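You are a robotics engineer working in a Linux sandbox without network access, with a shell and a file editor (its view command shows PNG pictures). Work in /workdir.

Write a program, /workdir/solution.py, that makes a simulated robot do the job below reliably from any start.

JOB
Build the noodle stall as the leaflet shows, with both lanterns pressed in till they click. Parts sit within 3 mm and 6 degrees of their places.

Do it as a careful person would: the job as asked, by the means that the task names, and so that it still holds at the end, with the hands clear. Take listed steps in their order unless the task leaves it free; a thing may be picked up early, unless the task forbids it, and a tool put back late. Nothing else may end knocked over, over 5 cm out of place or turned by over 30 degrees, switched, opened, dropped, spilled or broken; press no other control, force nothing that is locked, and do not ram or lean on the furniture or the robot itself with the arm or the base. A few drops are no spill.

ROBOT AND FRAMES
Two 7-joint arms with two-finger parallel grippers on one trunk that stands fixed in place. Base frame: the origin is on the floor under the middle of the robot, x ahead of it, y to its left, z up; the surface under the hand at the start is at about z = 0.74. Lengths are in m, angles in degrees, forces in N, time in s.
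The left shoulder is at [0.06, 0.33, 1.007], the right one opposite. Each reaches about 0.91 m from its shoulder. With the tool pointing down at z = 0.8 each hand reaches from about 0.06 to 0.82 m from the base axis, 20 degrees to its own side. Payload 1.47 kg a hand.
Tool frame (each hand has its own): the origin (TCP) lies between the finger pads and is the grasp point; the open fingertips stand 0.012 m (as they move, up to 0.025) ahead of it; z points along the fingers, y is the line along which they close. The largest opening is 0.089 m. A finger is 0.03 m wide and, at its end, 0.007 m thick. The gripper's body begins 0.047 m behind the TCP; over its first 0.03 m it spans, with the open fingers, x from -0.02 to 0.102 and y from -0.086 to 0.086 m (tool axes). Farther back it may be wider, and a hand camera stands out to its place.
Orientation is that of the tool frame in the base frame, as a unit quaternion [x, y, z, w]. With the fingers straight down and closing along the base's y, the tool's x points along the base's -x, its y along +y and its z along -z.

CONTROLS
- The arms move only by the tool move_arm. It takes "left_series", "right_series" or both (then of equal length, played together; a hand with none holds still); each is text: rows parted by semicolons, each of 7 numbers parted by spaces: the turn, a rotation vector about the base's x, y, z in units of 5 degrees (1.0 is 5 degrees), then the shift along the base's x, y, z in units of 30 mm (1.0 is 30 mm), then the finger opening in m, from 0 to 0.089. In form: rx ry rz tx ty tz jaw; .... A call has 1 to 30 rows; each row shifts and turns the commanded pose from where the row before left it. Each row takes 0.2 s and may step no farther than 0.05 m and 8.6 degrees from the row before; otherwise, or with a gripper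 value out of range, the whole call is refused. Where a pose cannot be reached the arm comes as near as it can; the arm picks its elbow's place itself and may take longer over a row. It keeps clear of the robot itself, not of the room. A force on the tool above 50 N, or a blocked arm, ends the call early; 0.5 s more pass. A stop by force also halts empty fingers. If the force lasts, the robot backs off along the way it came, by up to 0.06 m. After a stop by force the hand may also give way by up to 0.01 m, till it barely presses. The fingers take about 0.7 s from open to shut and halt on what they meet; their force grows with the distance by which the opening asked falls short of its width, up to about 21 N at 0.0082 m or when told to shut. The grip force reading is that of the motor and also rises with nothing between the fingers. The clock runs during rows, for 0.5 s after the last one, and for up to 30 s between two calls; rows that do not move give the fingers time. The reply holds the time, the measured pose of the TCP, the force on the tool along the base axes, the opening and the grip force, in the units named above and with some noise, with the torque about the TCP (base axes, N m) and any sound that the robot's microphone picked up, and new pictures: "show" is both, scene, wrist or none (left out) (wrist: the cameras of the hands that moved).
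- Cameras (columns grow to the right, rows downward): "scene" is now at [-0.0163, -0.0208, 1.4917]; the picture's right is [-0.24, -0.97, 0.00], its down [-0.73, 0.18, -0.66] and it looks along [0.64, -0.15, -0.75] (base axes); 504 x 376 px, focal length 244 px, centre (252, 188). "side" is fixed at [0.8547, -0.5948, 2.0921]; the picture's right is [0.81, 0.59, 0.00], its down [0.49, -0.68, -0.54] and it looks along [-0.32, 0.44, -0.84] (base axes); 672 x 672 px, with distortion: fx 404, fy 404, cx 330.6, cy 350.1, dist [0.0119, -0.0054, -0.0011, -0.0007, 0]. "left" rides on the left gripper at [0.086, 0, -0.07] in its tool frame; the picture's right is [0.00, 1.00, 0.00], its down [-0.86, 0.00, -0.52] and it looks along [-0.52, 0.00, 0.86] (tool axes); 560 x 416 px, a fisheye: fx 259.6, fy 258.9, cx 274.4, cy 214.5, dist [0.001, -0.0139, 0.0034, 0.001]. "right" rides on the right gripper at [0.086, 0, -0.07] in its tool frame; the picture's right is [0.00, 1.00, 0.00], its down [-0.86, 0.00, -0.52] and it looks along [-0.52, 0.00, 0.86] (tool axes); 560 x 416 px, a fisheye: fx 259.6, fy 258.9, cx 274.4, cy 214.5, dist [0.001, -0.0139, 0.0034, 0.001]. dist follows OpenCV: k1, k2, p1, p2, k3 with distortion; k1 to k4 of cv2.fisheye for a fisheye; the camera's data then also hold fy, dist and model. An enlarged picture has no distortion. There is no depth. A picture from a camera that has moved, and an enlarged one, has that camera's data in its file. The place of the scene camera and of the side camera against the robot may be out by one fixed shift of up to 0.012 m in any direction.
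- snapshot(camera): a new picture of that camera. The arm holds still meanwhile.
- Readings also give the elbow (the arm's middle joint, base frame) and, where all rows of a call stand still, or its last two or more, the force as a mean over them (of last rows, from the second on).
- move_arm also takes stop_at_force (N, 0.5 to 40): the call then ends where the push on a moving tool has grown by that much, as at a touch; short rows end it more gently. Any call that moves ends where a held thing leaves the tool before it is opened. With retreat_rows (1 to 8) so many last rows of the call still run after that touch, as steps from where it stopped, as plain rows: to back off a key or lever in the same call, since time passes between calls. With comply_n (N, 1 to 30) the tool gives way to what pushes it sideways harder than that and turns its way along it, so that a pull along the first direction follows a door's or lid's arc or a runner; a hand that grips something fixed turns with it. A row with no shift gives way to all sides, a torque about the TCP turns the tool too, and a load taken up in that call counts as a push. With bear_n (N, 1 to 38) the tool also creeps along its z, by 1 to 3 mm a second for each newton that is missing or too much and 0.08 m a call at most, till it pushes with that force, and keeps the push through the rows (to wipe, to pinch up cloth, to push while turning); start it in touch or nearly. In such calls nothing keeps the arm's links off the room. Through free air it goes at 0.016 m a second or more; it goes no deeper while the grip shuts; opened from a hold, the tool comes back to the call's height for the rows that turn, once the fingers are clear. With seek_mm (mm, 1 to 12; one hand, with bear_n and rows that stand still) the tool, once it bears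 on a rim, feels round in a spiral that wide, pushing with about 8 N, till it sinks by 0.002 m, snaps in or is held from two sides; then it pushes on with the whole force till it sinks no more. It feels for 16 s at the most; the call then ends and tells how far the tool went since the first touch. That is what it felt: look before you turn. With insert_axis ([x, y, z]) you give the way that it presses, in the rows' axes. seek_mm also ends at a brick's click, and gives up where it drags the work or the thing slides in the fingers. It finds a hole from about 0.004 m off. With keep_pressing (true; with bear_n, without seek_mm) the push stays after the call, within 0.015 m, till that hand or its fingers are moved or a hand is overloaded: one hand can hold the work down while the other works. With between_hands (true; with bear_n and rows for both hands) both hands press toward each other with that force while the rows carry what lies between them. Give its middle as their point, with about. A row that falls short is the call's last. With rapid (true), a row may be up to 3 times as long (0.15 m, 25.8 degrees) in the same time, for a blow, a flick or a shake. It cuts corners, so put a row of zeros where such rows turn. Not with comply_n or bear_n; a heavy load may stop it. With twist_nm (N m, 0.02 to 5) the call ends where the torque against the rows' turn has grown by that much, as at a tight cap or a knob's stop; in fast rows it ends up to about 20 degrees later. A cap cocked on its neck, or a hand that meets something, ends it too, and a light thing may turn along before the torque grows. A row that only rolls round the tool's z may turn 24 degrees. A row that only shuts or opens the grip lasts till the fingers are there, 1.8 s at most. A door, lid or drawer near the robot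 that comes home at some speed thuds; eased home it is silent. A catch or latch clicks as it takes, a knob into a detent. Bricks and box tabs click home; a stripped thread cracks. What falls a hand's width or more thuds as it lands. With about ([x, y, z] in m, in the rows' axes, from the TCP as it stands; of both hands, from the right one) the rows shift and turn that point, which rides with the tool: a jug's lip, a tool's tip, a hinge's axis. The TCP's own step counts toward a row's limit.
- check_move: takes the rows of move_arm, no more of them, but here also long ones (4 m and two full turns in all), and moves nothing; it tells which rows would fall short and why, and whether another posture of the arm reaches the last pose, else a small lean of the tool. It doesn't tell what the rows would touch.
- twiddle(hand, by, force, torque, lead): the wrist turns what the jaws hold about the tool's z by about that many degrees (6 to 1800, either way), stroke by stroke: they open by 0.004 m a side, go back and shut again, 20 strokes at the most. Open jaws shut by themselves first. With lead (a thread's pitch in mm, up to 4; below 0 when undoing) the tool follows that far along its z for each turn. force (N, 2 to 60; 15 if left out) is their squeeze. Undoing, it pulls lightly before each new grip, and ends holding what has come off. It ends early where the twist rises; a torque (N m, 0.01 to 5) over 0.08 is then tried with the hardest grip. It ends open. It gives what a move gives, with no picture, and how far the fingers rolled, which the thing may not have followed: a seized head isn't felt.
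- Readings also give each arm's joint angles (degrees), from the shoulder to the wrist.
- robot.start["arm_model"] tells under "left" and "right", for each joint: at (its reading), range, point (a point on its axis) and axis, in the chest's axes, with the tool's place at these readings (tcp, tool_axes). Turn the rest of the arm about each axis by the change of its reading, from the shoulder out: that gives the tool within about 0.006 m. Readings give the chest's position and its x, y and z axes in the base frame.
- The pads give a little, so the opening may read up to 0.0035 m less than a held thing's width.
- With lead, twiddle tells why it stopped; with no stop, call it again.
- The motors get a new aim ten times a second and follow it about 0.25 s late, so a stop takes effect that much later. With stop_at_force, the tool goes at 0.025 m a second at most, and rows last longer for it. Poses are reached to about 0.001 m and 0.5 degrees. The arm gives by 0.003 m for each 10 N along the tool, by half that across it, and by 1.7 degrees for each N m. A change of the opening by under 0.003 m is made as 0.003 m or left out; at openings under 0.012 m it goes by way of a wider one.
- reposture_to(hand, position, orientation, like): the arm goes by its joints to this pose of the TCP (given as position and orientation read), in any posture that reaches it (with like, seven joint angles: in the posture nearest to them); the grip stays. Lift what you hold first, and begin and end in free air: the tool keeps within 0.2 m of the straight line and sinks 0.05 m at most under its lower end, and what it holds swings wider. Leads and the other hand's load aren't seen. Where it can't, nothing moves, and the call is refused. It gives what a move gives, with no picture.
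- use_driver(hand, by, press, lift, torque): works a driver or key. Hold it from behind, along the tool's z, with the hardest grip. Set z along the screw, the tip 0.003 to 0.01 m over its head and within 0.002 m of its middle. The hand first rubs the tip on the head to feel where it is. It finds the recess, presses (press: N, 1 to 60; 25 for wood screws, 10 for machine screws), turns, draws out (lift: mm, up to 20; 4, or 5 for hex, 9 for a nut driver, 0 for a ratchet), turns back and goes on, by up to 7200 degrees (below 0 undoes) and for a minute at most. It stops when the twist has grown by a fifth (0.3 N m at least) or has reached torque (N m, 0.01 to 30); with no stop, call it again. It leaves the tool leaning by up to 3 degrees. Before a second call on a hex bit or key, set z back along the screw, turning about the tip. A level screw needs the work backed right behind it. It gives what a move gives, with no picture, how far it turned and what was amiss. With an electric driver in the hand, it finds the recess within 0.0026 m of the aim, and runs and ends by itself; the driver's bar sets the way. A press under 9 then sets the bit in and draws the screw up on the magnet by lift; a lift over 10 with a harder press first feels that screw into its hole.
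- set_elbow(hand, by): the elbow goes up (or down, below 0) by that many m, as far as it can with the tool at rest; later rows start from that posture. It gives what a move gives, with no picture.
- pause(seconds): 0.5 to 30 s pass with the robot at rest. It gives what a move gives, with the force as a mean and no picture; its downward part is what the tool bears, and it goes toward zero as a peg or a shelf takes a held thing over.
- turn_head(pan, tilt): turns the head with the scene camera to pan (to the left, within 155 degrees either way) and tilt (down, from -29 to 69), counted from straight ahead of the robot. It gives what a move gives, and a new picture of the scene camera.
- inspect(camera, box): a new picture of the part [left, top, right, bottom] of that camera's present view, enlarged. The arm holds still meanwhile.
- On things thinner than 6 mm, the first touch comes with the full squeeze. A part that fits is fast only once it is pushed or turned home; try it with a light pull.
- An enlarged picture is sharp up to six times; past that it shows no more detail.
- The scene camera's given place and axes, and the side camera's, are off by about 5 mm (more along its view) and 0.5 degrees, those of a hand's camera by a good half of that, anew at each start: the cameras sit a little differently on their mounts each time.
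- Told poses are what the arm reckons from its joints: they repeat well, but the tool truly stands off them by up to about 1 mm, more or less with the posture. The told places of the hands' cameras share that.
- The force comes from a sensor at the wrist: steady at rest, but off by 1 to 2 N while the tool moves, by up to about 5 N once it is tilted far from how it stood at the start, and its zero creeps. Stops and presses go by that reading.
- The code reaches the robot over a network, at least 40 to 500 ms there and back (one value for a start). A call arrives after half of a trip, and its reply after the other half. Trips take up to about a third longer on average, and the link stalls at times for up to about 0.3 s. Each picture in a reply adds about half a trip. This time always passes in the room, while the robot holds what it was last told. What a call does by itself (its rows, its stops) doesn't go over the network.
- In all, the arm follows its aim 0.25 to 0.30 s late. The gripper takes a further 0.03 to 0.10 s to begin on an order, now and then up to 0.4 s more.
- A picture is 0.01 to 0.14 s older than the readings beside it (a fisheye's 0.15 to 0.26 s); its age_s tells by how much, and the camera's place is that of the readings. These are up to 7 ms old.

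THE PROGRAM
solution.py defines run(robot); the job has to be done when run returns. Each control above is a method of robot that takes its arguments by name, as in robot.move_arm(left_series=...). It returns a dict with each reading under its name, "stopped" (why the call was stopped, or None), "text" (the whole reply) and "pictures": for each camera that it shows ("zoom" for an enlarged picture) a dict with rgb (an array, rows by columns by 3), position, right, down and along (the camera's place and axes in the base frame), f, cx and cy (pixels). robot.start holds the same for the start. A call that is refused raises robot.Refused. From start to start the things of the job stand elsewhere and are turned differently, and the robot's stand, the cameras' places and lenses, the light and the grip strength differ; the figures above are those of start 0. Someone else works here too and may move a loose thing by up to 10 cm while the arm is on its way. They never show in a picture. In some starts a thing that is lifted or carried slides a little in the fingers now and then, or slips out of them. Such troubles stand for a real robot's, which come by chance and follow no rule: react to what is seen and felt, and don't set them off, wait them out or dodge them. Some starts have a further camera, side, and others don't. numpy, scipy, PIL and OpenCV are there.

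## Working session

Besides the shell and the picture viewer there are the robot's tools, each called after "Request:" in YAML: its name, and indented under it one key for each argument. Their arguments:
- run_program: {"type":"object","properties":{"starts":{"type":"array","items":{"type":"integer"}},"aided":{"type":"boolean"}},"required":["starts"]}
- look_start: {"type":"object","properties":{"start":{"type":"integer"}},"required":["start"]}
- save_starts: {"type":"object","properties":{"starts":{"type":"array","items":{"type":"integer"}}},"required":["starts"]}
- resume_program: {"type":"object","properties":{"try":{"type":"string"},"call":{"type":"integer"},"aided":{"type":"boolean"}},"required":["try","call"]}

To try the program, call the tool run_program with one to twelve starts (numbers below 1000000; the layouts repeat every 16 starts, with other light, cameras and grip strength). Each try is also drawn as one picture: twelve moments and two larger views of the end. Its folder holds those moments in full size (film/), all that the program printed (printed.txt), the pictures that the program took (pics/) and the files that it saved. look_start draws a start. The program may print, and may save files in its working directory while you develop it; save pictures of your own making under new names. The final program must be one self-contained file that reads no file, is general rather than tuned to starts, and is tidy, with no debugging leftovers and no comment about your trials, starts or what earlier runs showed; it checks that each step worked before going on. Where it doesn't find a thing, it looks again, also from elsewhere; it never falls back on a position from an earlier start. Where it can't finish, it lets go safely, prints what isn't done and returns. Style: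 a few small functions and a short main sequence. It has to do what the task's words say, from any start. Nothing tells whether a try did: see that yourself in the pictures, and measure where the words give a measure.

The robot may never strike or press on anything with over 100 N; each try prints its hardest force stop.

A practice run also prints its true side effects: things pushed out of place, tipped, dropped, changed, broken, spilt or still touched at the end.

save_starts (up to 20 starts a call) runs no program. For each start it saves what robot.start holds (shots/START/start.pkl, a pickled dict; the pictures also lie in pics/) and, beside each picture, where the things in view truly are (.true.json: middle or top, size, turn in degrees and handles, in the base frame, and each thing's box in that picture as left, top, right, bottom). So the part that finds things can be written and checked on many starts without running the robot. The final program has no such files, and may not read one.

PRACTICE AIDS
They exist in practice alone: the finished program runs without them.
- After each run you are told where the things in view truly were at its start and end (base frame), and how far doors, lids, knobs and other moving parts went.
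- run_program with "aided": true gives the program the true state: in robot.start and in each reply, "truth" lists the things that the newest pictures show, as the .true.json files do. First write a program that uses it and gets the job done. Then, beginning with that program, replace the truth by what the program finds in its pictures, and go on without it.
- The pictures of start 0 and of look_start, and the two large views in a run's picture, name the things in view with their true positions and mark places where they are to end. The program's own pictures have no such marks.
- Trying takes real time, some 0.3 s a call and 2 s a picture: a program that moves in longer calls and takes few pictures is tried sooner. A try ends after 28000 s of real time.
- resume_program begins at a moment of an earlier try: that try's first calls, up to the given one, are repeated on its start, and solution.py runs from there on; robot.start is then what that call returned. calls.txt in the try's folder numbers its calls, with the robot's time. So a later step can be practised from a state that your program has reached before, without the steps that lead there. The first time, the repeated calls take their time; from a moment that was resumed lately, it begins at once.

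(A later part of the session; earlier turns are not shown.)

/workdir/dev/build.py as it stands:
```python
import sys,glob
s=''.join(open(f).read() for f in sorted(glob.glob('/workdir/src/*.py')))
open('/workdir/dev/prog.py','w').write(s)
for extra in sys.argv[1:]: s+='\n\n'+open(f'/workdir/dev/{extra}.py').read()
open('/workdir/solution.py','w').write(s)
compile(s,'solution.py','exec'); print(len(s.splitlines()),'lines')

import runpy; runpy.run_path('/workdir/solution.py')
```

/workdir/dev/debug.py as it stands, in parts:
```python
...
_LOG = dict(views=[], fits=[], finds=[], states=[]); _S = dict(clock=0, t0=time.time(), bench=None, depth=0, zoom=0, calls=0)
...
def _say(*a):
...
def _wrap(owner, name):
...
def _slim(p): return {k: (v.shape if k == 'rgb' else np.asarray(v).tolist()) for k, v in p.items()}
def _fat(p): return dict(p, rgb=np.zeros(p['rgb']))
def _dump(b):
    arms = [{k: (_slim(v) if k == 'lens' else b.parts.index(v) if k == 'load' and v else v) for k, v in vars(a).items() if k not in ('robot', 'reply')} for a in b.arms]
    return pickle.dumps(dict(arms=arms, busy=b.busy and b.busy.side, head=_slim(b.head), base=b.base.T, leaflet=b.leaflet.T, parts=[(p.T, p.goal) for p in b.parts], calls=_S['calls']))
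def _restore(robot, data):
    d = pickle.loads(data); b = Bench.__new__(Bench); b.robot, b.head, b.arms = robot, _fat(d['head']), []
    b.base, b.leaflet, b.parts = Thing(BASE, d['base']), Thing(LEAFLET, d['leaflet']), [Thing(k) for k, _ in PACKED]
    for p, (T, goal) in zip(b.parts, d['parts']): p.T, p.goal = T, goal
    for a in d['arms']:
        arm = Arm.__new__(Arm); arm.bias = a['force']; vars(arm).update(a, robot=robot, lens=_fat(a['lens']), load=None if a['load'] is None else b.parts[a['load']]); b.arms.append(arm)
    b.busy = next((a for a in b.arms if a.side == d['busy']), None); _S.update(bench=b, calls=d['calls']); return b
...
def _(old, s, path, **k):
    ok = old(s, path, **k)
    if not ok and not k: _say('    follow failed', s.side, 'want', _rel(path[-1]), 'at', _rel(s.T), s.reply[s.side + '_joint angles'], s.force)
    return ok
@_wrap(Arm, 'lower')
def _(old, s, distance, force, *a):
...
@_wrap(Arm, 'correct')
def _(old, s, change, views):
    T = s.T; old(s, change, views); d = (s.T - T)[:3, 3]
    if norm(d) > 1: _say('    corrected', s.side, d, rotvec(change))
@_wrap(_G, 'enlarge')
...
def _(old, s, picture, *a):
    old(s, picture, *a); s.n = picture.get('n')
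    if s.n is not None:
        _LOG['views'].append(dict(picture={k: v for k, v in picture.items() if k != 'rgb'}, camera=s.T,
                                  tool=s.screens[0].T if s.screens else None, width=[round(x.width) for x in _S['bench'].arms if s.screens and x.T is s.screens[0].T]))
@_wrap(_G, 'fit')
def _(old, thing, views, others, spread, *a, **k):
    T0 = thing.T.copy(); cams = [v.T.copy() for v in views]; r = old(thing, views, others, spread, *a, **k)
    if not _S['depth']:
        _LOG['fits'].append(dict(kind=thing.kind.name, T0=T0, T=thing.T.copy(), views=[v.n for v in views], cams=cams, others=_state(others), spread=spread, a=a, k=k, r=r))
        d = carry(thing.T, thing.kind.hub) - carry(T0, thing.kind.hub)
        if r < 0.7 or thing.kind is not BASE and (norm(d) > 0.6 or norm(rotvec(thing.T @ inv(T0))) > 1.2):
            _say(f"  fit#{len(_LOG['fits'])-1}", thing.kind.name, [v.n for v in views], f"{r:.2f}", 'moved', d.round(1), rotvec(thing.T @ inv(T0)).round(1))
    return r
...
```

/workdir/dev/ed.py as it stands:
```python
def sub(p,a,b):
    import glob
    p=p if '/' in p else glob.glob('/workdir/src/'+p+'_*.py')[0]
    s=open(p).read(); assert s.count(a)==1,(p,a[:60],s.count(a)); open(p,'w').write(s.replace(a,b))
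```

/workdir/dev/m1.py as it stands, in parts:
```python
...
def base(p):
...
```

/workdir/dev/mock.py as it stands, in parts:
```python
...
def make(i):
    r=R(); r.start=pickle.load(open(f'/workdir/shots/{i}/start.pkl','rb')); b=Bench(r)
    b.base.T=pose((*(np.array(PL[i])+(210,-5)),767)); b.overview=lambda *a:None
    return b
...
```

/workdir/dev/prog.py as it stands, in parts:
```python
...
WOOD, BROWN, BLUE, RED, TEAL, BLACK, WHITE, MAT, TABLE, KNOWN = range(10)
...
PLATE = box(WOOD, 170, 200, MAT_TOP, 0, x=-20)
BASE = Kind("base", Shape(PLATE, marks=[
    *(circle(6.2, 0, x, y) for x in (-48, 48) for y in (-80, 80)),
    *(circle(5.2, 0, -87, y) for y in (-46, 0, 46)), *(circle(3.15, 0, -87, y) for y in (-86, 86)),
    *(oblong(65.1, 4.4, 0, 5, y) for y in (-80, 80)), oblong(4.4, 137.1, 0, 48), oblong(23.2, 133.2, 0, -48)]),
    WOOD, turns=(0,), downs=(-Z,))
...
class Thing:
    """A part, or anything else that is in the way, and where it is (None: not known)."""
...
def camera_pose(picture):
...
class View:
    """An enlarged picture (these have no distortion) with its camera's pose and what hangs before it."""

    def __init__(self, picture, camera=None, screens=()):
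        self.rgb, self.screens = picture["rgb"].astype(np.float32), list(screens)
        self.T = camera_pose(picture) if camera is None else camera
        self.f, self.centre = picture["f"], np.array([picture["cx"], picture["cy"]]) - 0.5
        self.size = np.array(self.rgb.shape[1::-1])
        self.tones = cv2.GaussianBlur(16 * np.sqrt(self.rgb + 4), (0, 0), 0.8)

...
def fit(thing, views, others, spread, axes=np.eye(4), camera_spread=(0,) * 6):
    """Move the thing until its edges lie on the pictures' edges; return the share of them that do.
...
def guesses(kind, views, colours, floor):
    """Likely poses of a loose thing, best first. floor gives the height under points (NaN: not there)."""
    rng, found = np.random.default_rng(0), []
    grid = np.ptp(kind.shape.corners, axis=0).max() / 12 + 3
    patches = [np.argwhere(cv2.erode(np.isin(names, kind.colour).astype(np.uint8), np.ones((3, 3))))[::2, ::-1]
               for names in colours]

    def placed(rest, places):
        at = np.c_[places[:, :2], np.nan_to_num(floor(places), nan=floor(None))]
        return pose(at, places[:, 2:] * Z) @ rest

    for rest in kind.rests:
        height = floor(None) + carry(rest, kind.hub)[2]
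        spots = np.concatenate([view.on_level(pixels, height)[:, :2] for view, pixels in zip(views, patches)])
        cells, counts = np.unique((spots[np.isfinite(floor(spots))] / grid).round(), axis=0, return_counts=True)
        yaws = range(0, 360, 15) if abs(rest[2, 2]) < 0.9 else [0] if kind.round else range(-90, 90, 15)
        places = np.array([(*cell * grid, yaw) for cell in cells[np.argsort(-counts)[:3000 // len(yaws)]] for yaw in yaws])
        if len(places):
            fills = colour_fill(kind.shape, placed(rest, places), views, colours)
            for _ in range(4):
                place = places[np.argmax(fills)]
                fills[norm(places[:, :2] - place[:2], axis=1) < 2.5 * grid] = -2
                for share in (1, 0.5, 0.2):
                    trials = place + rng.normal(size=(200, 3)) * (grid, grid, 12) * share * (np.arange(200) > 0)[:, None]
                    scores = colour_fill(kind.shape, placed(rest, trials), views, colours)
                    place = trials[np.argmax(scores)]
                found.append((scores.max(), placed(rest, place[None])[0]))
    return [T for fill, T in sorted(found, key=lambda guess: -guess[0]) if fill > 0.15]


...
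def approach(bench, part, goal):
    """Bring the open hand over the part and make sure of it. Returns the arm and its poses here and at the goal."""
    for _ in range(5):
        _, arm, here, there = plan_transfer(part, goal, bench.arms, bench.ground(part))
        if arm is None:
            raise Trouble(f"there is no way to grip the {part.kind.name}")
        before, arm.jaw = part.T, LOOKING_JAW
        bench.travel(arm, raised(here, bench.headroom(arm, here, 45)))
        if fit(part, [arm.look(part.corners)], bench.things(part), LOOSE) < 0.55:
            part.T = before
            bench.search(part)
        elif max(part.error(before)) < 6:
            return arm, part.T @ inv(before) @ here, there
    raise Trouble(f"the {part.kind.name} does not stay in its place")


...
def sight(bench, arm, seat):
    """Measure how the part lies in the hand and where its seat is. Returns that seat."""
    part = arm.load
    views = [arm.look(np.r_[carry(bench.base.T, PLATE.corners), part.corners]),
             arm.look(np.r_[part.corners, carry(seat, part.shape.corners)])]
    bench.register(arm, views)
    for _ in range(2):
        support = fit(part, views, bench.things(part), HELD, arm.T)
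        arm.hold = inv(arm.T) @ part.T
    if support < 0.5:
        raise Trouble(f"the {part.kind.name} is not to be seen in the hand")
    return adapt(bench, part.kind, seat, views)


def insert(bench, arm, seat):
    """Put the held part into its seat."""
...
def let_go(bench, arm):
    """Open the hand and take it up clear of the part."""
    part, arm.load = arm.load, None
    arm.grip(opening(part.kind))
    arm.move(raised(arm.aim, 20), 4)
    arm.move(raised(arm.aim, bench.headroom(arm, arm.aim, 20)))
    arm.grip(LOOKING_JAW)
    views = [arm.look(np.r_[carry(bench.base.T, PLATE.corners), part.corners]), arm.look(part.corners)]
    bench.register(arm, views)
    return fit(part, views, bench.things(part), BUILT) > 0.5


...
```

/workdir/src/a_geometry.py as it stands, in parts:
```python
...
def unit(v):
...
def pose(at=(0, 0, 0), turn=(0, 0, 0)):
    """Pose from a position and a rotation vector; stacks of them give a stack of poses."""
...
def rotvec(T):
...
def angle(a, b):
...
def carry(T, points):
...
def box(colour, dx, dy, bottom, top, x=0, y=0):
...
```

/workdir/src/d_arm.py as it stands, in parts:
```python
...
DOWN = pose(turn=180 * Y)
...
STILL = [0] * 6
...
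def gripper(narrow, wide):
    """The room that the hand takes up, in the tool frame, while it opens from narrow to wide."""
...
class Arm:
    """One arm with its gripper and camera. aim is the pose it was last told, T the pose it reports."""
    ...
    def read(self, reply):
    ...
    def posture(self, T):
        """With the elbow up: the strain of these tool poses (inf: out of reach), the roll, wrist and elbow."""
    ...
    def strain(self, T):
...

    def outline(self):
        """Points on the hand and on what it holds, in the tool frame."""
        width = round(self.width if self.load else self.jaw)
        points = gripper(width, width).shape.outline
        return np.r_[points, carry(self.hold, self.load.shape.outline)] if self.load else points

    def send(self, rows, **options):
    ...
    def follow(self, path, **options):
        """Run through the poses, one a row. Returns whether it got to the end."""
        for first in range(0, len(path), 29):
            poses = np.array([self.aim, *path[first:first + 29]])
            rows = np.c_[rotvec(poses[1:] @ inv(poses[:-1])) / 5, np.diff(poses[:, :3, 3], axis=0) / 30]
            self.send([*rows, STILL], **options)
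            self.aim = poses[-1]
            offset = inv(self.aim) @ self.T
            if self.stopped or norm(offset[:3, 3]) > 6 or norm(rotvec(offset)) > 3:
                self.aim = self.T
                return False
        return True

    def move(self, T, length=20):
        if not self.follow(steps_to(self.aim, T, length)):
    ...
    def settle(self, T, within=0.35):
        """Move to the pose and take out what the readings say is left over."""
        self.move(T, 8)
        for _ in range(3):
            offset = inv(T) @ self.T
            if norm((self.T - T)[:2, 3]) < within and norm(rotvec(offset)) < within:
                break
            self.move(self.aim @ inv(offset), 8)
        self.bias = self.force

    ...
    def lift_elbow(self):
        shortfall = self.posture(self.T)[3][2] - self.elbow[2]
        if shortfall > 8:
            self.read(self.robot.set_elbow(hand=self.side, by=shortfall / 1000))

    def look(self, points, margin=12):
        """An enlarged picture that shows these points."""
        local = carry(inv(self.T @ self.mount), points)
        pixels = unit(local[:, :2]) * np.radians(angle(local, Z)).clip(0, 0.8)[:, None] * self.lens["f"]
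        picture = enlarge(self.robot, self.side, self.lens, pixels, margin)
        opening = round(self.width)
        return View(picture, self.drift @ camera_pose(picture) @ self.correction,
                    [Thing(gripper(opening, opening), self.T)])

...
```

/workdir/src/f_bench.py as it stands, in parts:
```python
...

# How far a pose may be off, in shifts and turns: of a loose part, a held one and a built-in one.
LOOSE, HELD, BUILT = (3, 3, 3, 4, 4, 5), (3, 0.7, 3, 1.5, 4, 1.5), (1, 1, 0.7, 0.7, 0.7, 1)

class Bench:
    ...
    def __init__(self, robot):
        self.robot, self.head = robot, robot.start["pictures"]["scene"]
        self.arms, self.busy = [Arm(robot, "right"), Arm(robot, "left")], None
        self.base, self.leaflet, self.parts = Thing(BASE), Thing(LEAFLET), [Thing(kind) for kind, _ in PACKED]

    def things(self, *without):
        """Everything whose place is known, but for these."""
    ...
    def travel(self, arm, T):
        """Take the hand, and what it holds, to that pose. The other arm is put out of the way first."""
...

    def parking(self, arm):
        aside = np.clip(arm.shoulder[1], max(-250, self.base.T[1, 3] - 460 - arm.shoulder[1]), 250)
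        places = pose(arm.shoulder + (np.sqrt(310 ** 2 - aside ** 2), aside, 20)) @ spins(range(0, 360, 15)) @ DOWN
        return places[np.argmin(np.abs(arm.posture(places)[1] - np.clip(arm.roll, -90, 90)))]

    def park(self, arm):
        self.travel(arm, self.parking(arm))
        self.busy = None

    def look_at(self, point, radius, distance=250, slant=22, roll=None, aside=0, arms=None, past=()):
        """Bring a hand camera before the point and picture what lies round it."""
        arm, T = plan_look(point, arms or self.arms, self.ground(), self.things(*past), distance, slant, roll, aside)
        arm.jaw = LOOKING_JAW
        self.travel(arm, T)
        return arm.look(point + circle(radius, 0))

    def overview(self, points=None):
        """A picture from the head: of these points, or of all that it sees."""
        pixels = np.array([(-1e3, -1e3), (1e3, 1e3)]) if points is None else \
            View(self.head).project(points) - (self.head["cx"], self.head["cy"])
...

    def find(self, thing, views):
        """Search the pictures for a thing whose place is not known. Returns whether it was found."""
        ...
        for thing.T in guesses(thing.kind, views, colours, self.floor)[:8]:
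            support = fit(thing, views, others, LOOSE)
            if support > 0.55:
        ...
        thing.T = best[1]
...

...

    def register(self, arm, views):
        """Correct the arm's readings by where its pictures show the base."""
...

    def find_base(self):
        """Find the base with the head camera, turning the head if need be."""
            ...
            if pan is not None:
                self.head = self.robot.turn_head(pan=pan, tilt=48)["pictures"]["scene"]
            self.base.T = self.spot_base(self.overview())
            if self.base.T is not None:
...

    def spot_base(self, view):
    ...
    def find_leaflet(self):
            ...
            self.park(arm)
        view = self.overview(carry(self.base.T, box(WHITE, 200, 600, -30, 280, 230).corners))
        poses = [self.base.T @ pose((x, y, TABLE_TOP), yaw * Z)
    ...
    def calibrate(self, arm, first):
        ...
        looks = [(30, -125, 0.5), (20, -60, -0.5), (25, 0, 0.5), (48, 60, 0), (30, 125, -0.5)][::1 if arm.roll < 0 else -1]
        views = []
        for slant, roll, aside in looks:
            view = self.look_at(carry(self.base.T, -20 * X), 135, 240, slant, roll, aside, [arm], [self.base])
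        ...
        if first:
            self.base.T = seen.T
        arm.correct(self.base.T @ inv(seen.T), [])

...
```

View /workdir/v.png

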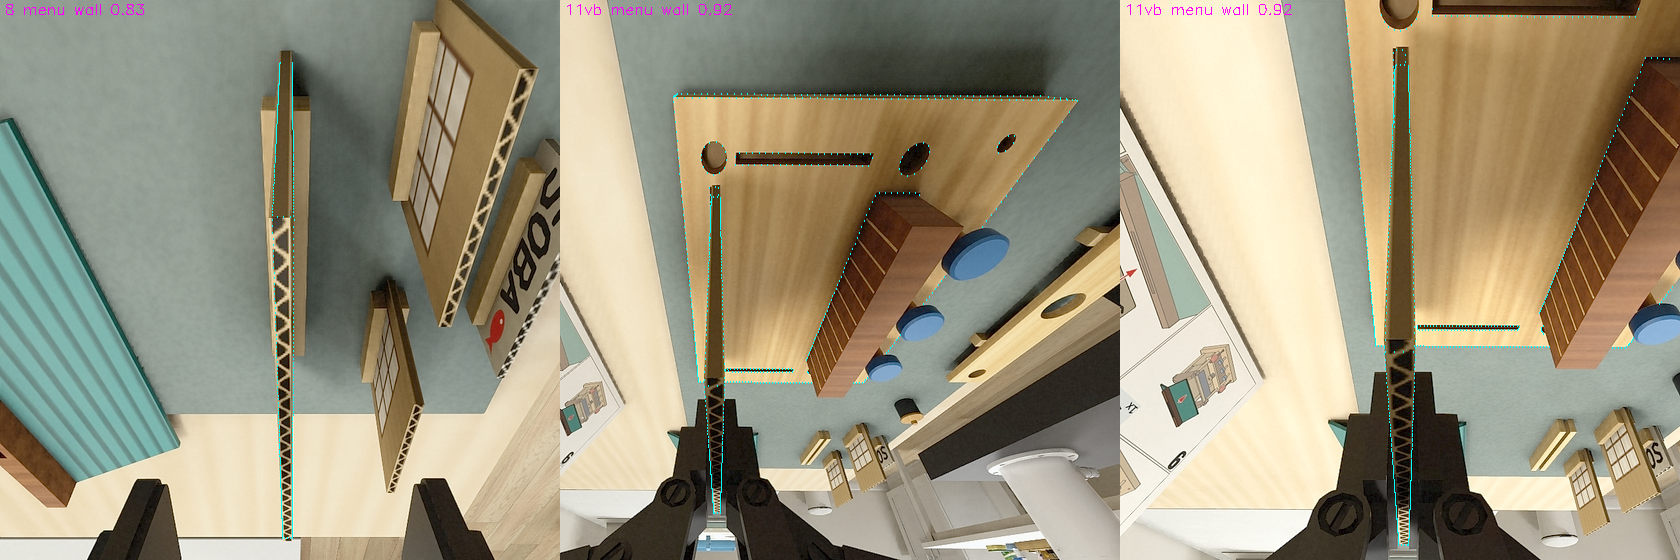

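```bash
cd /workdir/dev && cat > p.py <<'E'
from ed import sub
s=open('/workdir/src/d_arm.py').read()
i=s.index('    def look(self')
s=s[:i]+'''    def look(self, points):
        """An enlarged picture that shows these points."""
        local = carry(inv(self.T @ self.mount), points)
        pixels = unit(local[:, :2]) * np.radians(angle(local, Z)).clip(0, 0.8)[:, None] * self.lens["f"]
        picture = enlarge(self.robot, self.side, self.lens, pixels)
        return View(picture, self.drift @ camera_pose(picture) @ self.correction, [self.hand()])

    def correct(self, change):
        """Take it that the arm stands off its readings by this much more."""
        self.drift, self.T, self.aim = change @ self.drift, change @ self.T, change @ self.aim
        if self.load:
            self.load.T = self.T @ self.hold


class Head:
    """The head's camera. drift is how far it stands off its told pose."""

    def __init__(self, robot):
        self.robot, self.lens, self.drift = robot, robot.start["pictures"]["scene"], np.eye(4)

    def turn(self, pan):
        self.lens = self.robot.turn_head(pan=pan, tilt=48)["pictures"]["scene"]

    def look(self, points=None):
        """An enlarged picture that shows these points, or all that there is to see."""
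        local = np.array([(-9, -9, 1), (9, 9, 1)]) if points is None else \\
            carry(inv(self.drift @ camera_pose(self.lens)), points)
        picture = enlarge(self.robot, "scene", self.lens, local[:, :2] / local[:, 2:] * self.lens["f"])
        return View(picture, self.drift @ camera_pose(picture))

    def correct(self, change):
        self.drift = change @ self.drift


def enlarge(robot, camera, lens, pixels):
    """The part of a camera's view round these pixels, which are counted from its centre."""
    size, centre = np.array(lens["rgb"].shape[1::-1]), np.array([lens["cx"], lens["cy"]])
    low, high = pixels.min(0) + centre, pixels.max(0) + centre
    half = np.maximum((high - low) / 2 + 10, 48).clip(0, size / 2)
    middle = ((low + high) / 2).clip(half, size - half)
    return robot.inspect(camera=camera, box=np.r_[middle - half, middle + half].astype(int).tolist())["pictures"]["zoom"]
'''
open('/workdir/src/d_arm.py','w').write(s)
sub('d','''    def outline(self):''','''    def hand(self):
        return Thing(gripper(round(self.width), round(self.width)), self.T)

    def outline(self):''')
sub('d','''        for _ in range(3):
            if norm(self.force - self.bias) > 1.6:
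                self.send([STILL] * 6, comply_n=1)
''','''        for _ in range(4):
            push = self.force - self.bias
            if norm(push) > 1.6:
                self.send([np.r_[0, 0, 0, push * 0.4 / 30], STILL])
''')
sub('c','''    def __init__(self, picture, camera=None, screens=()):
        self.rgb, self.screens = picture["rgb"].astype(np.float32), list(screens)
        self.T = camera_pose(picture) if camera is None else camera
''','''    def __init__(self, picture, T, screens=()):
        self.rgb, self.T, self.screens = picture["rgb"].astype(np.float32), T, list(screens)
''')
sub('f','''self.robot, self.head = robot, robot.start["pictures"]["scene"]
        self.arms, self.busy = [Arm(robot, "right"), Arm(robot, "left")], None''','''self.head, self.arms, self.busy = Head(robot), [Arm(robot, "right"), Arm(robot, "left")], None''')
s=open('/workdir/src/f_bench.py').read()
i=s.index('    def overview('); j=s.index('    def find(self'); s=s[:i]+s[j:]
i=s.index('    def register('); j=s.index('    def find_base'); s=s[:i]+'''    def watch(self, arm, points):
        """Pictures of these points on the stall from this arm, the other arm and the head, all tied to the base."""
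        whole, result = np.r_[carry(self.base.T, PLATE.corners), points], []
        for eye in (*self.arms, self.head):
            views = [eye.look(whole)] + ([eye.look(points)] if eye is arm else [])
            for view in views:
                view.screens = [arm.hand()]
            seen = Thing(BASE, self.base.T)
            if fit(seen, views, self.things(self.base), (2, 2, 1.5, 0.1, 0.1, 0.3)) > 0.55:
                change = self.base.T @ inv(seen.T)
                eye.correct(change)
                for view in views:
                    view.T = change @ view.T
            elif eye is not arm:
                continue
            result += views
        return result

'''+s[j:]
i=s.index('    def parking('); j=s.index('    def look_at'); s=s[:i]+'''    def parking(self, arm):
        """A pose out of the other arm's way, from which the hand's camera sees the base."""
        aside = np.clip(arm.shoulder[1], max(-250, self.base.T[1, 3] - 460 - arm.shoulder[1]), 250)
        at = arm.shoulder + (np.sqrt(310 ** 2 - aside ** 2), aside, 20)
        x, y, _ = self.base.hub - at
        return pose(at, np.degrees(np.arctan2(y, x)) * Z) @ pose(turn=-12 * Y) @ DOWN

    def park(self, arm):
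        self.travel(arm, self.parking(arm))
        self.busy = None

'''+s[j:]
open('/workdir/src/f_bench.py','w').write(s)
sub('f','self.head = self.robot.turn_head(pan=pan, tilt=48)["pictures"]["scene"]','self.head.turn(pan)')
sub('f','self.spot_base(self.overview())','self.spot_base(self.head.look())')
sub('f','view = self.overview(carry(self.base.T, box(WHITE, 200, 600, -30, 280, 230).corners))','''view = self.head.look(carry(self.base.T, box(WHITE, 400, 600, -30, 280, 100).corners))
        fit(self.base, [view], [], (4, 4, 4, 0, 0, 2))''')
sub('f','''            self.base.T = seen.T
        arm.correct(self.base.T @ inv(seen.T), [])''','''            change, self.base.T = seen.T @ inv(before), seen.T
            self.head.correct(change)
            if self.leaflet.T is not None:
                self.leaflet.T = change @ self.leaflet.T
        arm.correct(self.base.T @ inv(seen.T))''')
sub('f','''        views = []
        for slant, roll, aside''','''        views, before = [], self.base.T
        for slant, roll, aside''')
sub('f','''# How far a pose may be off, in shifts and turns: of a loose part, a held one and a built-in one.
LOOSE, HELD, BUILT = (3, 3, 3, 4, 4, 5), (3, 0.7, 3, 1.5, 4, 1.5), (1, 1, 0.7, 0.7, 0.7, 1)''','''# How far a pose may be off, in shifts and turns: of a part just spotted, one measured before,
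# one in the hand (along the tool's axes) and one that is built in.
SPOTTED, RESTING = (3, 3, 3, 4, 4, 5), (3, 3, 0.8, 1.5, 1.5, 4)
HELD, BUILT = (3, 0.7, 3, 1.5, 4, 1.5), (1, 1, 0.7, 0.7, 0.7, 1)''')
sub('f','views, others, LOOSE)','views, others, SPOTTED)')
sub('g','bench.things(part), LOOSE)','bench.things(part), RESTING)')
sub('g','''    views = [arm.look(np.r_[carry(bench.base.T, PLATE.corners), part.corners]),
             arm.look(np.r_[part.corners, carry(seat, part.shape.corners)])]
    bench.register(arm, views)
''','''    views = bench.watch(arm, np.r_[part.corners, carry(seat, part.shape.corners)])
''')
sub('g','''    views = [arm.look(np.r_[carry(bench.base.T, PLATE.corners), part.corners]), arm.look(part.corners)]
    bench.register(arm, views)
    return fit(part, views, bench.things(part), BUILT) > 0.5''','''    return fit(part, bench.watch(arm, part.corners), bench.things(part), BUILT) > 0.5''')
D='/workdir/dev/debug.py'
sub(D,"head=_slim(b.head),","head=(_slim(b.head.lens), b.head.drift),")
sub(D,"b.robot, b.head, b.arms = robot, _fat(d['head']), []","b.head, b.arms = Head.__new__(Head), []; vars(b.head).update(robot=robot, lens=_fat(d['head'][0]), drift=d['head'][1])")
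sub(D,"""def _(old, s, change, views):
    T = s.T; old(s, change, views); d = (s.T - T)[:3, 3]
    if norm(d) > 1: _say('    corrected', s.side, d, rotvec(change))""","""def _(old, s, change):
    T = _S['bench'].base.T; old(s, change); d = (change @ T - T)[:3, 3]
    if norm(d) > 1.5: _say('    corrected', s.side, d, rotvec(change))""")
sub(D,"""    if s.n is not None:
        _LOG['views'].append(dict(picture={k: v for k, v in picture.items() if k != 'rgb'}, camera=s.T,
                                  tool=s.screens[0].T if s.screens else None, width=[round(x.width) for x in _S['bench'].arms if s.screens and x.T is s.screens[0].T]))""","""    b = _S['bench']; arm = b.busy or b.arms[0]
    _LOG['views'].append(dict(picture={k: v for k, v in picture.items() if k != 'rgb'}, camera=s.T, tool=arm.T, width=[round(arm.width)]))""")
sub(D,"if r < 0.7 or thing.kind","if r < 0.62 or thing.kind")
sub('/workdir/dev/mock.py',"b.overview=lambda *a:None","pass")
E
python3 p.py && python3 build.py debug && python3 - <<'E'
import sys; sys.path.insert(0,'/workdir/dev')
from mock import *
for i in (0,2,5,3):
    b=make(i)
    for a in list(b.arms):
        T=b.parking(a); c=carry(inv(T@a.mount),b.base.hub); print(i,a.side,T[:3,3],a.strain(T),a.posture(T)[1],np.degrees(np.arctan2(c[:2],c[2])),norm(c))
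E
```

```text
1335 lines
0 right [ 243.3 -579.9 1027.1] 0.0 70.7711832671813 [-0.  23.1] 768.2094292085317
0 left [ 243.3  580.1 1027.1] 0.0 -56.82052038209434 [ 0.1 28.9] 1002.619172251869
2 right [ 338.1 -467.  1027. ] 0.0 84.08983428702413 [-0. 21.] 712.8274573081154
2 left [ 243.3  579.9 1027. ] 0.0 -59.235171545697774 [-0.1 25.7] 857.0568965982093
5 right [ 243.3 -580.1 1027. ] 0.0 58.15473471110715 [ 0. 17.] 620.8353465866754
5 left [ 243.3  579.9 1027. ] 0.0 -44.497740629004944 [ 0.  28.3] 970.785246841737
3 right [ 307.2 -517.  1027. ] 0.0 67.41157862122976 [-0.  19.8] 682.7308648533403
3 left [ 243.3  580.  1027. ] 0.0 -51.03269925273073 [-0.1 25.6] 853.638060640323
```

```bash
cd /workdir/dev && cat > p.py <<'E'
from ed import sub
sub('f','''(np.sqrt(310 ** 2 - aside ** 2), aside, 20)
        x, y, _ = self.base.hub - at
        return pose(at, np.degrees(np.arctan2(y, x)) * Z) @ pose(turn=-12 * Y) @ DOWN''','''(np.sqrt(310 ** 2 - aside ** 2), aside, 220)
        x, y, _ = self.base.hub - at
        return pose(at, np.degrees(np.arctan2(y, x)) * Z) @ pose(turn=-20 * Y) @ DOWN @ pose(200 * Z)''')
sub('f','''    def park(self, arm):
''','''    def park(self, arm):
        arm.jaw = WIDEST_JAW
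''')
sub('d','LOOKING_JAW = 60','LOOKING_JAW, WIDEST_JAW = 60, 88')
E
python3 p.py && python3 build.py debug
```

```text
1336 lines
```

Request:
run_program:
  starts: [15,5]

```text
start 15: the program ran to its end; ended at 473 s after 287 calls; force stops 0; side effects: stall side0 is still touched; picture: runs/016_start15/film.png
truly, at the start (base frame, m): stall post middle [0.68, -0.222, 0.817], turned -90.0 degrees; stall post middle [0.68, -0.282, 0.817], turned -90.0 degrees; stall post middle [0.68, -0.342, 0.817], turned -90.0 degrees; stall post middle [0.68, -0.402, 0.817], turned -90.0 degrees; peg stool middle [0.745, -0.337, 0.761], turned -36.0 degrees; peg stool middle [0.639, -0.276, 0.77], turned 153.0 degrees; peg stool middle [0.434, -0.338, 0.77], turned 0.0 degrees; menu wall middle [0.51, 0.243, 0.803], turned -90.0 degrees; window wall middle [0.462, 0.293, 0.788], turned -90.0 degrees; window wall middle [0.462, 0.193, 0.788], turned -90.0 degrees; counter block middle [0.474, -0.052, 0.775], turned -90.0 degrees; counter plank middle [0.415, -0.052, 0.762], turned -90.0 degrees; noodle pot middle [0.435, 0.107, 0.764], turned 122.0 degrees; gable beam middle [0.565, -0.282, 0.774], turned 0.0 degrees; gable beam middle [0.515, -0.282, 0.774], turned 0.0 degrees; shop curtain middle [0.462, -0.327, 0.77], turned -90.0 degrees
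truly, at the end (base frame, m): stall post middle [0.68, -0.222, 0.817], turned -90.0 degrees; stall post middle [0.68, -0.282, 0.817], turned -90.0 degrees; stall post middle [0.68, -0.342, 0.817], turned -90.0 degrees; stall post middle [0.68, -0.402, 0.817], turned -90.0 degrees; peg stool middle [0.538, -0.057, 0.776], turned 4.0 degrees; peg stool middle [0.538, -0.103, 0.776], turned 167.0 degrees; peg stool middle [0.538, -0.01, 0.776], turned -25.0 degrees; menu wall middle [0.672, -0.057, 0.809], turned -90.0 degrees; window wall middle [0.635, 0.025, 0.92], turned 180.0 degrees; window wall middle [0.63, -0.137, 0.794], turned -180.0 degrees; counter block middle [0.577, -0.057, 0.781], turned -90.0 degrees; counter plank middle [0.415, -0.052, 0.762], turned -90.0 degrees; noodle pot middle [0.435, 0.107, 0.764], turned 122.0 degrees; gable beam middle [0.565, -0.282, 0.774], turned 0.0 degrees; gable beam middle [0.515, -0.282, 0.774], turned 0.0 degrees; shop curtain middle [0.462, -0.327, 0.77], turned -90.0 degrees

start 5: the program ran to its end; ended at 361 s after 189 calls; force stops 0; side effects: none; picture: runs/016_start5/film.png
truly, at the start (base frame, m): stall post middle [0.53, -0.372, 0.817], turned -90.0 degrees; stall post middle [0.53, -0.432, 0.817], turned -90.0 degrees; stall post middle [0.53, -0.492, 0.817], turned -90.0 degrees; stall post middle [0.53, -0.552, 0.817], turned -90.0 degrees; peg stool middle [0.489, -0.373, 0.77], turned -19.0 degrees; peg stool middle [0.651, -0.517, 0.761], turned -69.0 degrees; peg stool middle [0.547, -0.62, 0.77], turned -47.0 degrees; menu wall middle [0.36, 0.093, 0.803], turned -90.0 degrees; window wall middle [0.312, 0.143, 0.788], turned -90.0 degrees; window wall middle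 [0.312, 0.043, 0.788], turned -90.0 degrees; counter block middle [0.324, -0.202, 0.775], turned -90.0 degrees; counter plank middle [0.265, -0.202, 0.762], turned -90.0 degrees; noodle pot middle [0.274, -0.421, 0.764], turned 101.0 degrees; gable beam middle [0.415, -0.432, 0.774], turned 0.0 degrees; gable beam middle [0.365, -0.432, 0.774], turned 0.0 degrees; shop curtain middle [0.312, -0.477, 0.77], turned -90.0 degrees
truly, at the end (base frame, m): stall post middle [0.53, -0.372, 0.817], turned -90.0 degrees; stall post middle [0.53, -0.432, 0.817], turned -90.0 degrees; stall post middle [0.53, -0.492, 0.817], turned -90.0 degrees; stall post middle [0.53, -0.552, 0.817], turned -90.0 degrees; peg stool middle [0.388, -0.16, 0.776], turned -32.0 degrees; peg stool middle [0.388, -0.207, 0.776], turned 4.0 degrees; peg stool middle [0.389, -0.253, 0.776], turned 100.0 degrees; menu wall middle [0.424, 0.007, 0.779], turned -90.0 degrees; window wall middle [0.312, 0.143, 0.788], turned -90.0 degrees; window wall middle [0.312, 0.043, 0.788], turned -90.0 degrees; counter block middle [0.427, -0.207, 0.781], turned -90.0 degrees; counter plank middle [0.265, -0.202, 0.762], turned -90.0 degrees; noodle pot middle [0.274, -0.421, 0.764], turned 101.0 degrees; gable beam middle [0.415, -0.432, 0.774], turned 0.0 degrees; gable beam middle [0.365, -0.432, 0.774], turned 0.0 degrees; shop curtain middle [0.312, -0.477, 0.77], turned -90.0 degrees
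```

```bash
cd /workdir && sed -n '/STEP/,$p' runs/016_start15/debug.txt | cut -c1-170 | tail -62; echo; sed -n '/STEP menu/,$p' runs/016_start5/debug.txt | cut -c1-230
```

```text
[210|89]   sight foot [ 0.3   0.1  -0.23] rot [ 0.17  0.02 -0.18] | seat 
[216|97]   DONE counter block foot [ 0.16 -0.1  -0.18] rot [ 0.02  0.22 -0.16]
[216|97] STEP stool [-87.   0. -12.] tilt 0.0 yaw -0.0
[226|101]   fit#20 stool [33] 0.87 moved [ 0.5 -0.4 -1.4] [ 0.3 -0.  -1.2]
[235|106]     shut right 23.9 [ 120.8 -282.1   28.2] tilt 0.5 yaw -37.6 roll 21 f [ 0.4 -0.3  0.2]
[246|114]   fit#24 stool [34, 35, 36, 37] 0.78 moved [ 0.3  0.2 -0.4] [ 0.2 -0.8 -1. ]
[246|114]   sight foot [ 1.86 -0.71 35.48] rot [ 0.15 -0.84  0.01] | seat 
[256|119]     lower 21.0 F6: went 16.9 hit True f [ 0.8 -0.1  0.8] [-87.1  -0.  -11.4] tilt 0.4 yaw 33.7
[256|123]   fit#29 stool [38, 39, 40, 41] 0.71 moved [-0.7  0.2 -0.7] [ 0.   0.6 -1.6]
[256|123]   sight foot [-1.14  0.1  -0.04] rot [-0.25  0.75 -0.08] | seat 
[262|131]   fit#34 stool [42, 43, 44, 45] 0.89 moved [ 0.5 -0.1  0.9] [ 0.2 -0.3 -0.6]
[262|131]   DONE stool foot [-0.43  0.16  0.84] rot [0.   0.42 0.05]
[262|131] STEP stool [-87.  46. -12.] tilt 0.0 yaw -0.0
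[269|133]   fit#35 stool [46] 0.86 moved [-0.1 -0.1 -0.7] [0.7 0.1 0.6]
[279|140]     shut right 23.9 [-198.  -279.4   37.2] tilt 0.4 yaw -6.6 roll 8 f [0.2 0.1 0.1]
[287|147]   fit#39 stool [47, 48, 49, 50] 0.80 moved [ 0.1  1.2 -0.5] [-1.8  1.1 -0.3]
[287|147]   sight foot [ 0.77 -0.57 36.91] rot [-1.63  0.95  0.08] | seat 
[290|149]     lower 10.0 F6: went 9.8 hit False f [ 0.2 -0.1 -0.4] [-85.7  45.7  14.5] tilt 0.2 yaw -35.4
[290|153]   sight foot [ 1.61 -0.88 26.76] rot [ 0.34 -0.07  0.04] | seat 
[300|158]     lower 21.0 F6: went 16.2 hit True f [-0.3 -0.2  0.8] [-87.1  45.9 -11.1] tilt 0.4 yaw -35.3
[300|162]   fit#49 stool [55, 56, 57, 58] 0.70 moved [-0.3  0.2 -0.4] [0.1 0.2 0.4]
[300|162]   sight foot [-0.33  0.41  0.55] rot [-0.16  0.42 -0.03] | seat 
[307|170]   DONE stool foot [-0.43  0.55  0.88] rot [0.29 0.64 0.06]
[307|170] STEP stool [-87. -46. -12.] tilt 0.0 yaw -0.0
[316|174]   fit#55 stool [63] 0.72 moved [ 0.6 -0.6 -1.1] [0.6 0.7 3.1]
[324|179]     shut right 23.9 [   7.7 -220.3   36.9] tilt 1.6 yaw 13.9 roll -24 f [0.3 0.  0.1]
[331|186]   fit#59 stool [64, 65, 66, 67] 0.72 moved [ 0.   0.4 -1. ] [ 1.7 -0.5  0.7]
[331|186]   sight foot [ 0.79  0.08 36.81] rot [ 2.03 -0.22 -0.09] | seat 
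[341|190]     lower 21.0 F6: went 16.7 hit True f [-0.3 -0.1  0.6] [-86.9 -45.7 -11.8] tilt 0.1 yaw 41.8
[341|194]   fit#64 stool [68, 69, 70, 71] 0.65 moved [-0.9 -0.2 -0.2] [-0.8  0.6  0.6]
[341|194]   sight foot [-0.67 -0.42  0.07] rot [-0.93  0.64 -0.01] | seat 
[347|202]   fit#69 stool [72, 73, 74, 75] 0.90 moved [0.3 0.1 0.7] [ 0.6 -0.1 -0.4]
[347|202]   DONE stool foot [-0.31  0.02  0.81] rot [-0.36  0.58  0.1 ]
[347|202] STEP menu wall [ 48.   0. -12.] tilt 0.0 yaw -0.0
[356|205]   fit#70 menu wall [76] 0.69 moved [ 0.3  3.6 -1.2] [ 0.3  0.4 -0.2]
[364|210]     shut right 4.0 [-113.9  300.6   88.6] tilt 20.2 yaw -90.3 roll 117 f [-0.9 -0.2  0.2]
[373|218]   fit#74 menu wall [77, 78, 79, 80] 0.83 moved [ 1.4 -3.4  1.1] [-0.8  0.1 -0.1]
[373|218]   sight foot [ 3.39 -4.49 28.66] rot [-0.1  -0.04  0.02] | seat 
[384|223]     lower 21.0 F6: went 17.1 hit True f [-0.8 -0.1  1. ] [ 48.2   0.6 -11.6] tilt 0.4 yaw -0.1
[384|227]   sight foot [-0.4  -0.24 -0.01] rot [-0.02  0.22  0.05] | seat 
[390|235]   fit#84 menu wall [85, 86, 87, 88] 0.89 moved [-2.  -0.3 -0.2] [ 0.2 -1.6  0.3]
[390|235]   DONE menu wall foot [ 0.31 -0.23 -0.14] rot [ 0.16 -1.39  0.34]
[390|235] STEP window wall [  5. -80. -12.] tilt 0.0 yaw 90.0
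[411|245]     shut right 4.0 [-162.6  249.9   59.3] tilt 0.8 yaw 89.5 roll -50 f [ 0.4  0.2 -0.1]
[421|253]   fit#89 window wall [90, 91, 92, 93] 0.76 moved [ 0.8  0.1 -0.5] [0.2 0.7 0. ]
[421|253]   sight foot [  2.06  -0.19 122.81] rot [ 0.21  0.48 -0.16] | seat 
[428|255]     lower 94.2 F6: went 95.7 hit False f [-0.1  0.3 -0.4] [  6.7 -79.5  15.7] tilt 0.2 yaw -90.2
[428|259]   fit#94 window wall [94, 95, 96, 97] 0.80 moved [-0.5  0.3  0.3] [-0.5 -0.6 -0.5]
[428|259]   fit#95 window wall [94, 95, 96, 97] 0.82 moved [ 0.2 -0.2 -0.6] [-0.   0.1  0.4]
[428|259]   sight foot [ 2.4   0.14 27.65] rot [-0.31 -0.46 -0.32] | seat 
[436|262]     lower 21.0 F6: went 16.6 hit True f [0.3 0.5 0.4] [  5.3 -80.5 -11.7] tilt 0.1 yaw -90.0
[436|266]   sight foot [-0.85  0.52  0.24] rot [ 0.83  0.59 -0.17] | seat 
[442|274]   fit#104 window wall [102, 103, 104, 105] 0.88 moved [-0.6  0.8 -0.3] [-0.9 -0.4  0.2]
[442|274]   DONE window wall foot [-1.    0.26 -0.11] rot [-0.04  0.23  0.  ]
[442|274] STEP window wall [  5.  80. -12.] tilt 0.0 yaw 90.0
[452|277]     !  | right hand out of reach, approached as far as the arm can: row 1
[453|278]     !  | left hand out of reach, approached as far as the arm can: row 1
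[458|280]   fit#105 window wall [106] 0.74 moved [ 0.1 -1.7  0.3] [ 0.4  0.6 -0.3]
[466|285]     shut left 4.0 [-162.8  348.4   59.5] tilt 0.8 yaw 89.6 roll -91 f [ 0.5  0.  -0.2]
[473|287]     follow failed left want [  5.   80.2 187.2] tilt 0.2 yaw -0.1 at [  8.2  82.6 192.5] tilt 0.3 yaw -0.2 [-131.8, -42.3, 145.9, 64.3, 22.2, 79.5, 17.1] [ 0.4 
[473|287]   TROUBLE the left arm did not get through
[473|287] end 392s real

[339|179] STEP menu wall [ 48.   0. -12.] tilt 0.0 yaw 0.0
[348|182]   fit#65 menu wall [72] 0.77 moved [-0.2 -0.8 -0.1] [-1.3  1.  -0.2]
[356|187]     shut right 4.0 [-114.6  299.    89. ] tilt 1.5 yaw 89.8 roll -24 f [-0.2  0.   0.7]
[361|189]     ! the held thing left the tool; the commanded pose is now the measured one | 
[361|189]     follow failed right want [ 48.4  -0.4 122.1] tilt 0.3 yaw 90.0 at [-30.3 143.7 159.2] tilt 0.5 yaw 89.8 [1.2, 3.3, 34.0, 120.5, -2.4, 57.4, -53.2] [-0.8 -0.3  0.7]
[361|189]   TROUBLE the right arm did not get through
[361|189] end 298s real
```

```bash
cd /workdir && ls runs/016_start5/film/; grep -n "TROUBLE\|!\|find#1[0-9]" runs/016_start5/debug.txt | head; python3 - <<'E'
from PIL import Image
im=Image.open('/workdir/runs/016_start5/film.png'); print(im.size)
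w,h=im.size; im.crop((0,int(h*0.5),w,h)).save('/workdir/v.png')
E
```

```text
00_0s.png
01_27s.png
02_47s.png
03_75s.png
04_91s.png
05_110s.png
06_135s.png
07_194s.png
08_233s.png
09_274s.png
10_322s.png
11_361s.png
3:[110|41]     !  | left hand out of reach, approached as far as the arm can: row 1
55:[361|189]     ! the held thing left the tool; the commanded pose is now the measured one | 
57:[361|189]   TROUBLE the right arm did not get through
(1280, 1000)
```

View /workdir/v.png

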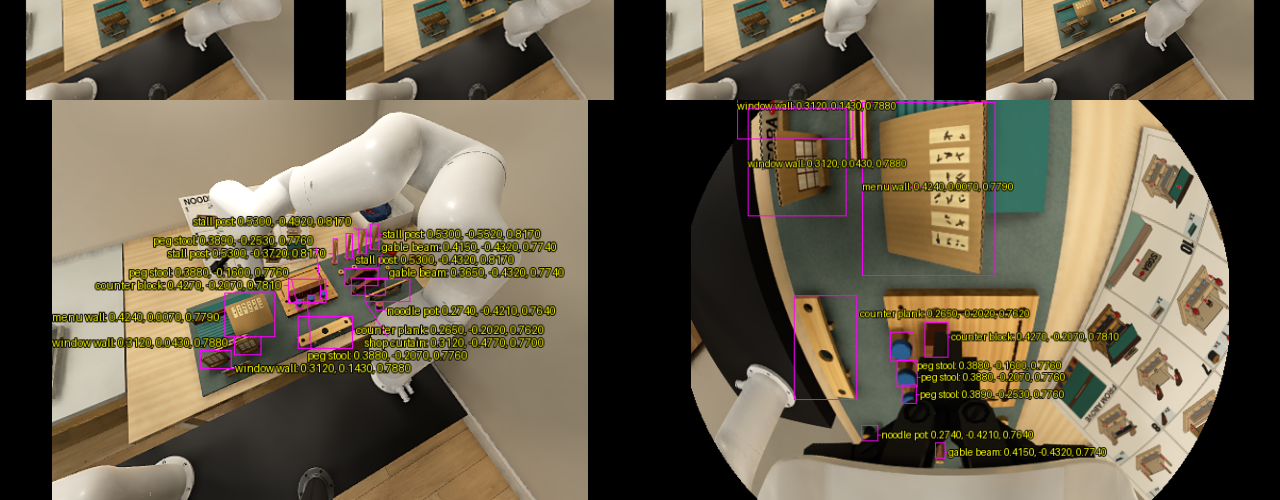

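```bash
cd /workdir/dev && cat > p.py <<'E'
from ed import sub
sub('d','''            offset = inv(self.aim) @ self.T
            if self.stopped or norm(offset[:3, 3]) > 6 or norm(rotvec(offset)) > 3:
                self.aim = self.T
                return False
''','''            offset = inv(self.aim) @ self.T
            off = max(norm(offset[:3, 3]), 2 * norm(rotvec(offset)))
            if self.stopped or off > 1.8 and not options:
                self.aim = self.T
            if self.stopped or off > 10:
                return False
''')
sub('d','''by=shortfall / 1000))
''','''by=shortfall / 1000))
            self.aim = self.T
''')
D='/workdir/dev/debug.py'
sub(D,"""    ok = old(s, path, **k)
""","""    ok = old(s, path, **k); d = (s.T - path[-1])[:3, 3]
    if ok and not k and norm(d) > 1.8: _say('      off by', d, s.reply[s.side + '_joint angles'])
""")
sub(D,"""    d = s.posture(s.T)[3] - s.elbow; old(s)
""" if 0 else "@_wrap(Arm, 'lower')","""@_wrap(Arm, 'lift_elbow')
def _(old, s):
    T = s.T; j = s.reply[s.side + '_joint angles'] if hasattr(s, 'reply') else 0; old(s)
    if norm((s.T - T)[:3, 3]) > 1.5 or T is not s.T and 'reach' in s.text: _say('      elbow moved tool', (s.T - T)[:3, 3], j, s.reply[s.side + '_joint angles'])
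@_wrap(Arm, 'lower')""")
E
python3 p.py && python3 resume.py 016_start15 286
```

```text
1354 lines
016_start15 286 insert
```

Request:
resume_program:
  try: "016_start15"
  call: 286

```text
start 15: the program ran to its end; ended at 869 s after 304 calls; force stops 0; side effects: stall lantern1 is still touched; picture: runs/017_start15/film.png
truly, at the start (base frame, m): stall post middle [0.68, -0.222, 0.817], turned -90.0 degrees; stall post middle [0.68, -0.282, 0.817], turned -90.0 degrees; stall post middle [0.68, -0.342, 0.817], turned -90.0 degrees; stall post middle [0.68, -0.402, 0.817], turned -90.0 degrees; peg stool middle [0.745, -0.337, 0.761], turned -36.0 degrees; peg stool middle [0.639, -0.276, 0.77], turned 153.0 degrees; peg stool middle [0.434, -0.338, 0.77], turned 0.0 degrees; menu wall middle [0.51, 0.243, 0.803], turned -90.0 degrees; window wall middle [0.462, 0.293, 0.788], turned -90.0 degrees; window wall middle [0.462, 0.193, 0.788], turned -90.0 degrees; counter block middle [0.474, -0.052, 0.775], turned -90.0 degrees; counter plank middle [0.415, -0.052, 0.762], turned -90.0 degrees; noodle pot middle [0.435, 0.107, 0.764], turned 122.0 degrees; gable beam middle [0.565, -0.282, 0.774], turned 0.0 degrees; gable beam middle [0.515, -0.282, 0.774], turned 0.0 degrees; shop curtain middle [0.462, -0.327, 0.77], turned -90.0 degrees
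truly, at the end (base frame, m): stall post middle [0.673, 0.023, 0.823], turned -71.0 degrees; stall post middle [0.577, 0.023, 0.823], turned -56.0 degrees; stall post middle [0.673, -0.137, 0.823], turned -70.0 degrees; stall post middle [0.577, -0.137, 0.823], turned -71.0 degrees; peg stool middle [0.538, -0.057, 0.776], turned 4.0 degrees; peg stool middle [0.538, -0.103, 0.776], turned 167.0 degrees; peg stool middle [0.538, -0.011, 0.776], turned -24.0 degrees; menu wall middle [0.671, -0.057, 0.809], turned -90.0 degrees; window wall middle [0.63, 0.023, 0.794], turned -179.0 degrees; window wall middle [0.63, -0.137, 0.794], turned -180.0 degrees; counter block middle [0.577, -0.057, 0.781], turned -90.0 degrees; counter plank middle [0.578, -0.057, 0.81], turned -90.0 degrees; noodle pot middle [0.579, -0.057, 0.822], turned 96.0 degrees; gable beam middle [0.565, -0.282, 0.774], turned 0.0 degrees; gable beam middle [0.515, -0.282, 0.774], turned 0.0 degrees; shop curtain middle [0.462, -0.327, 0.77], turned -90.0 degrees
```

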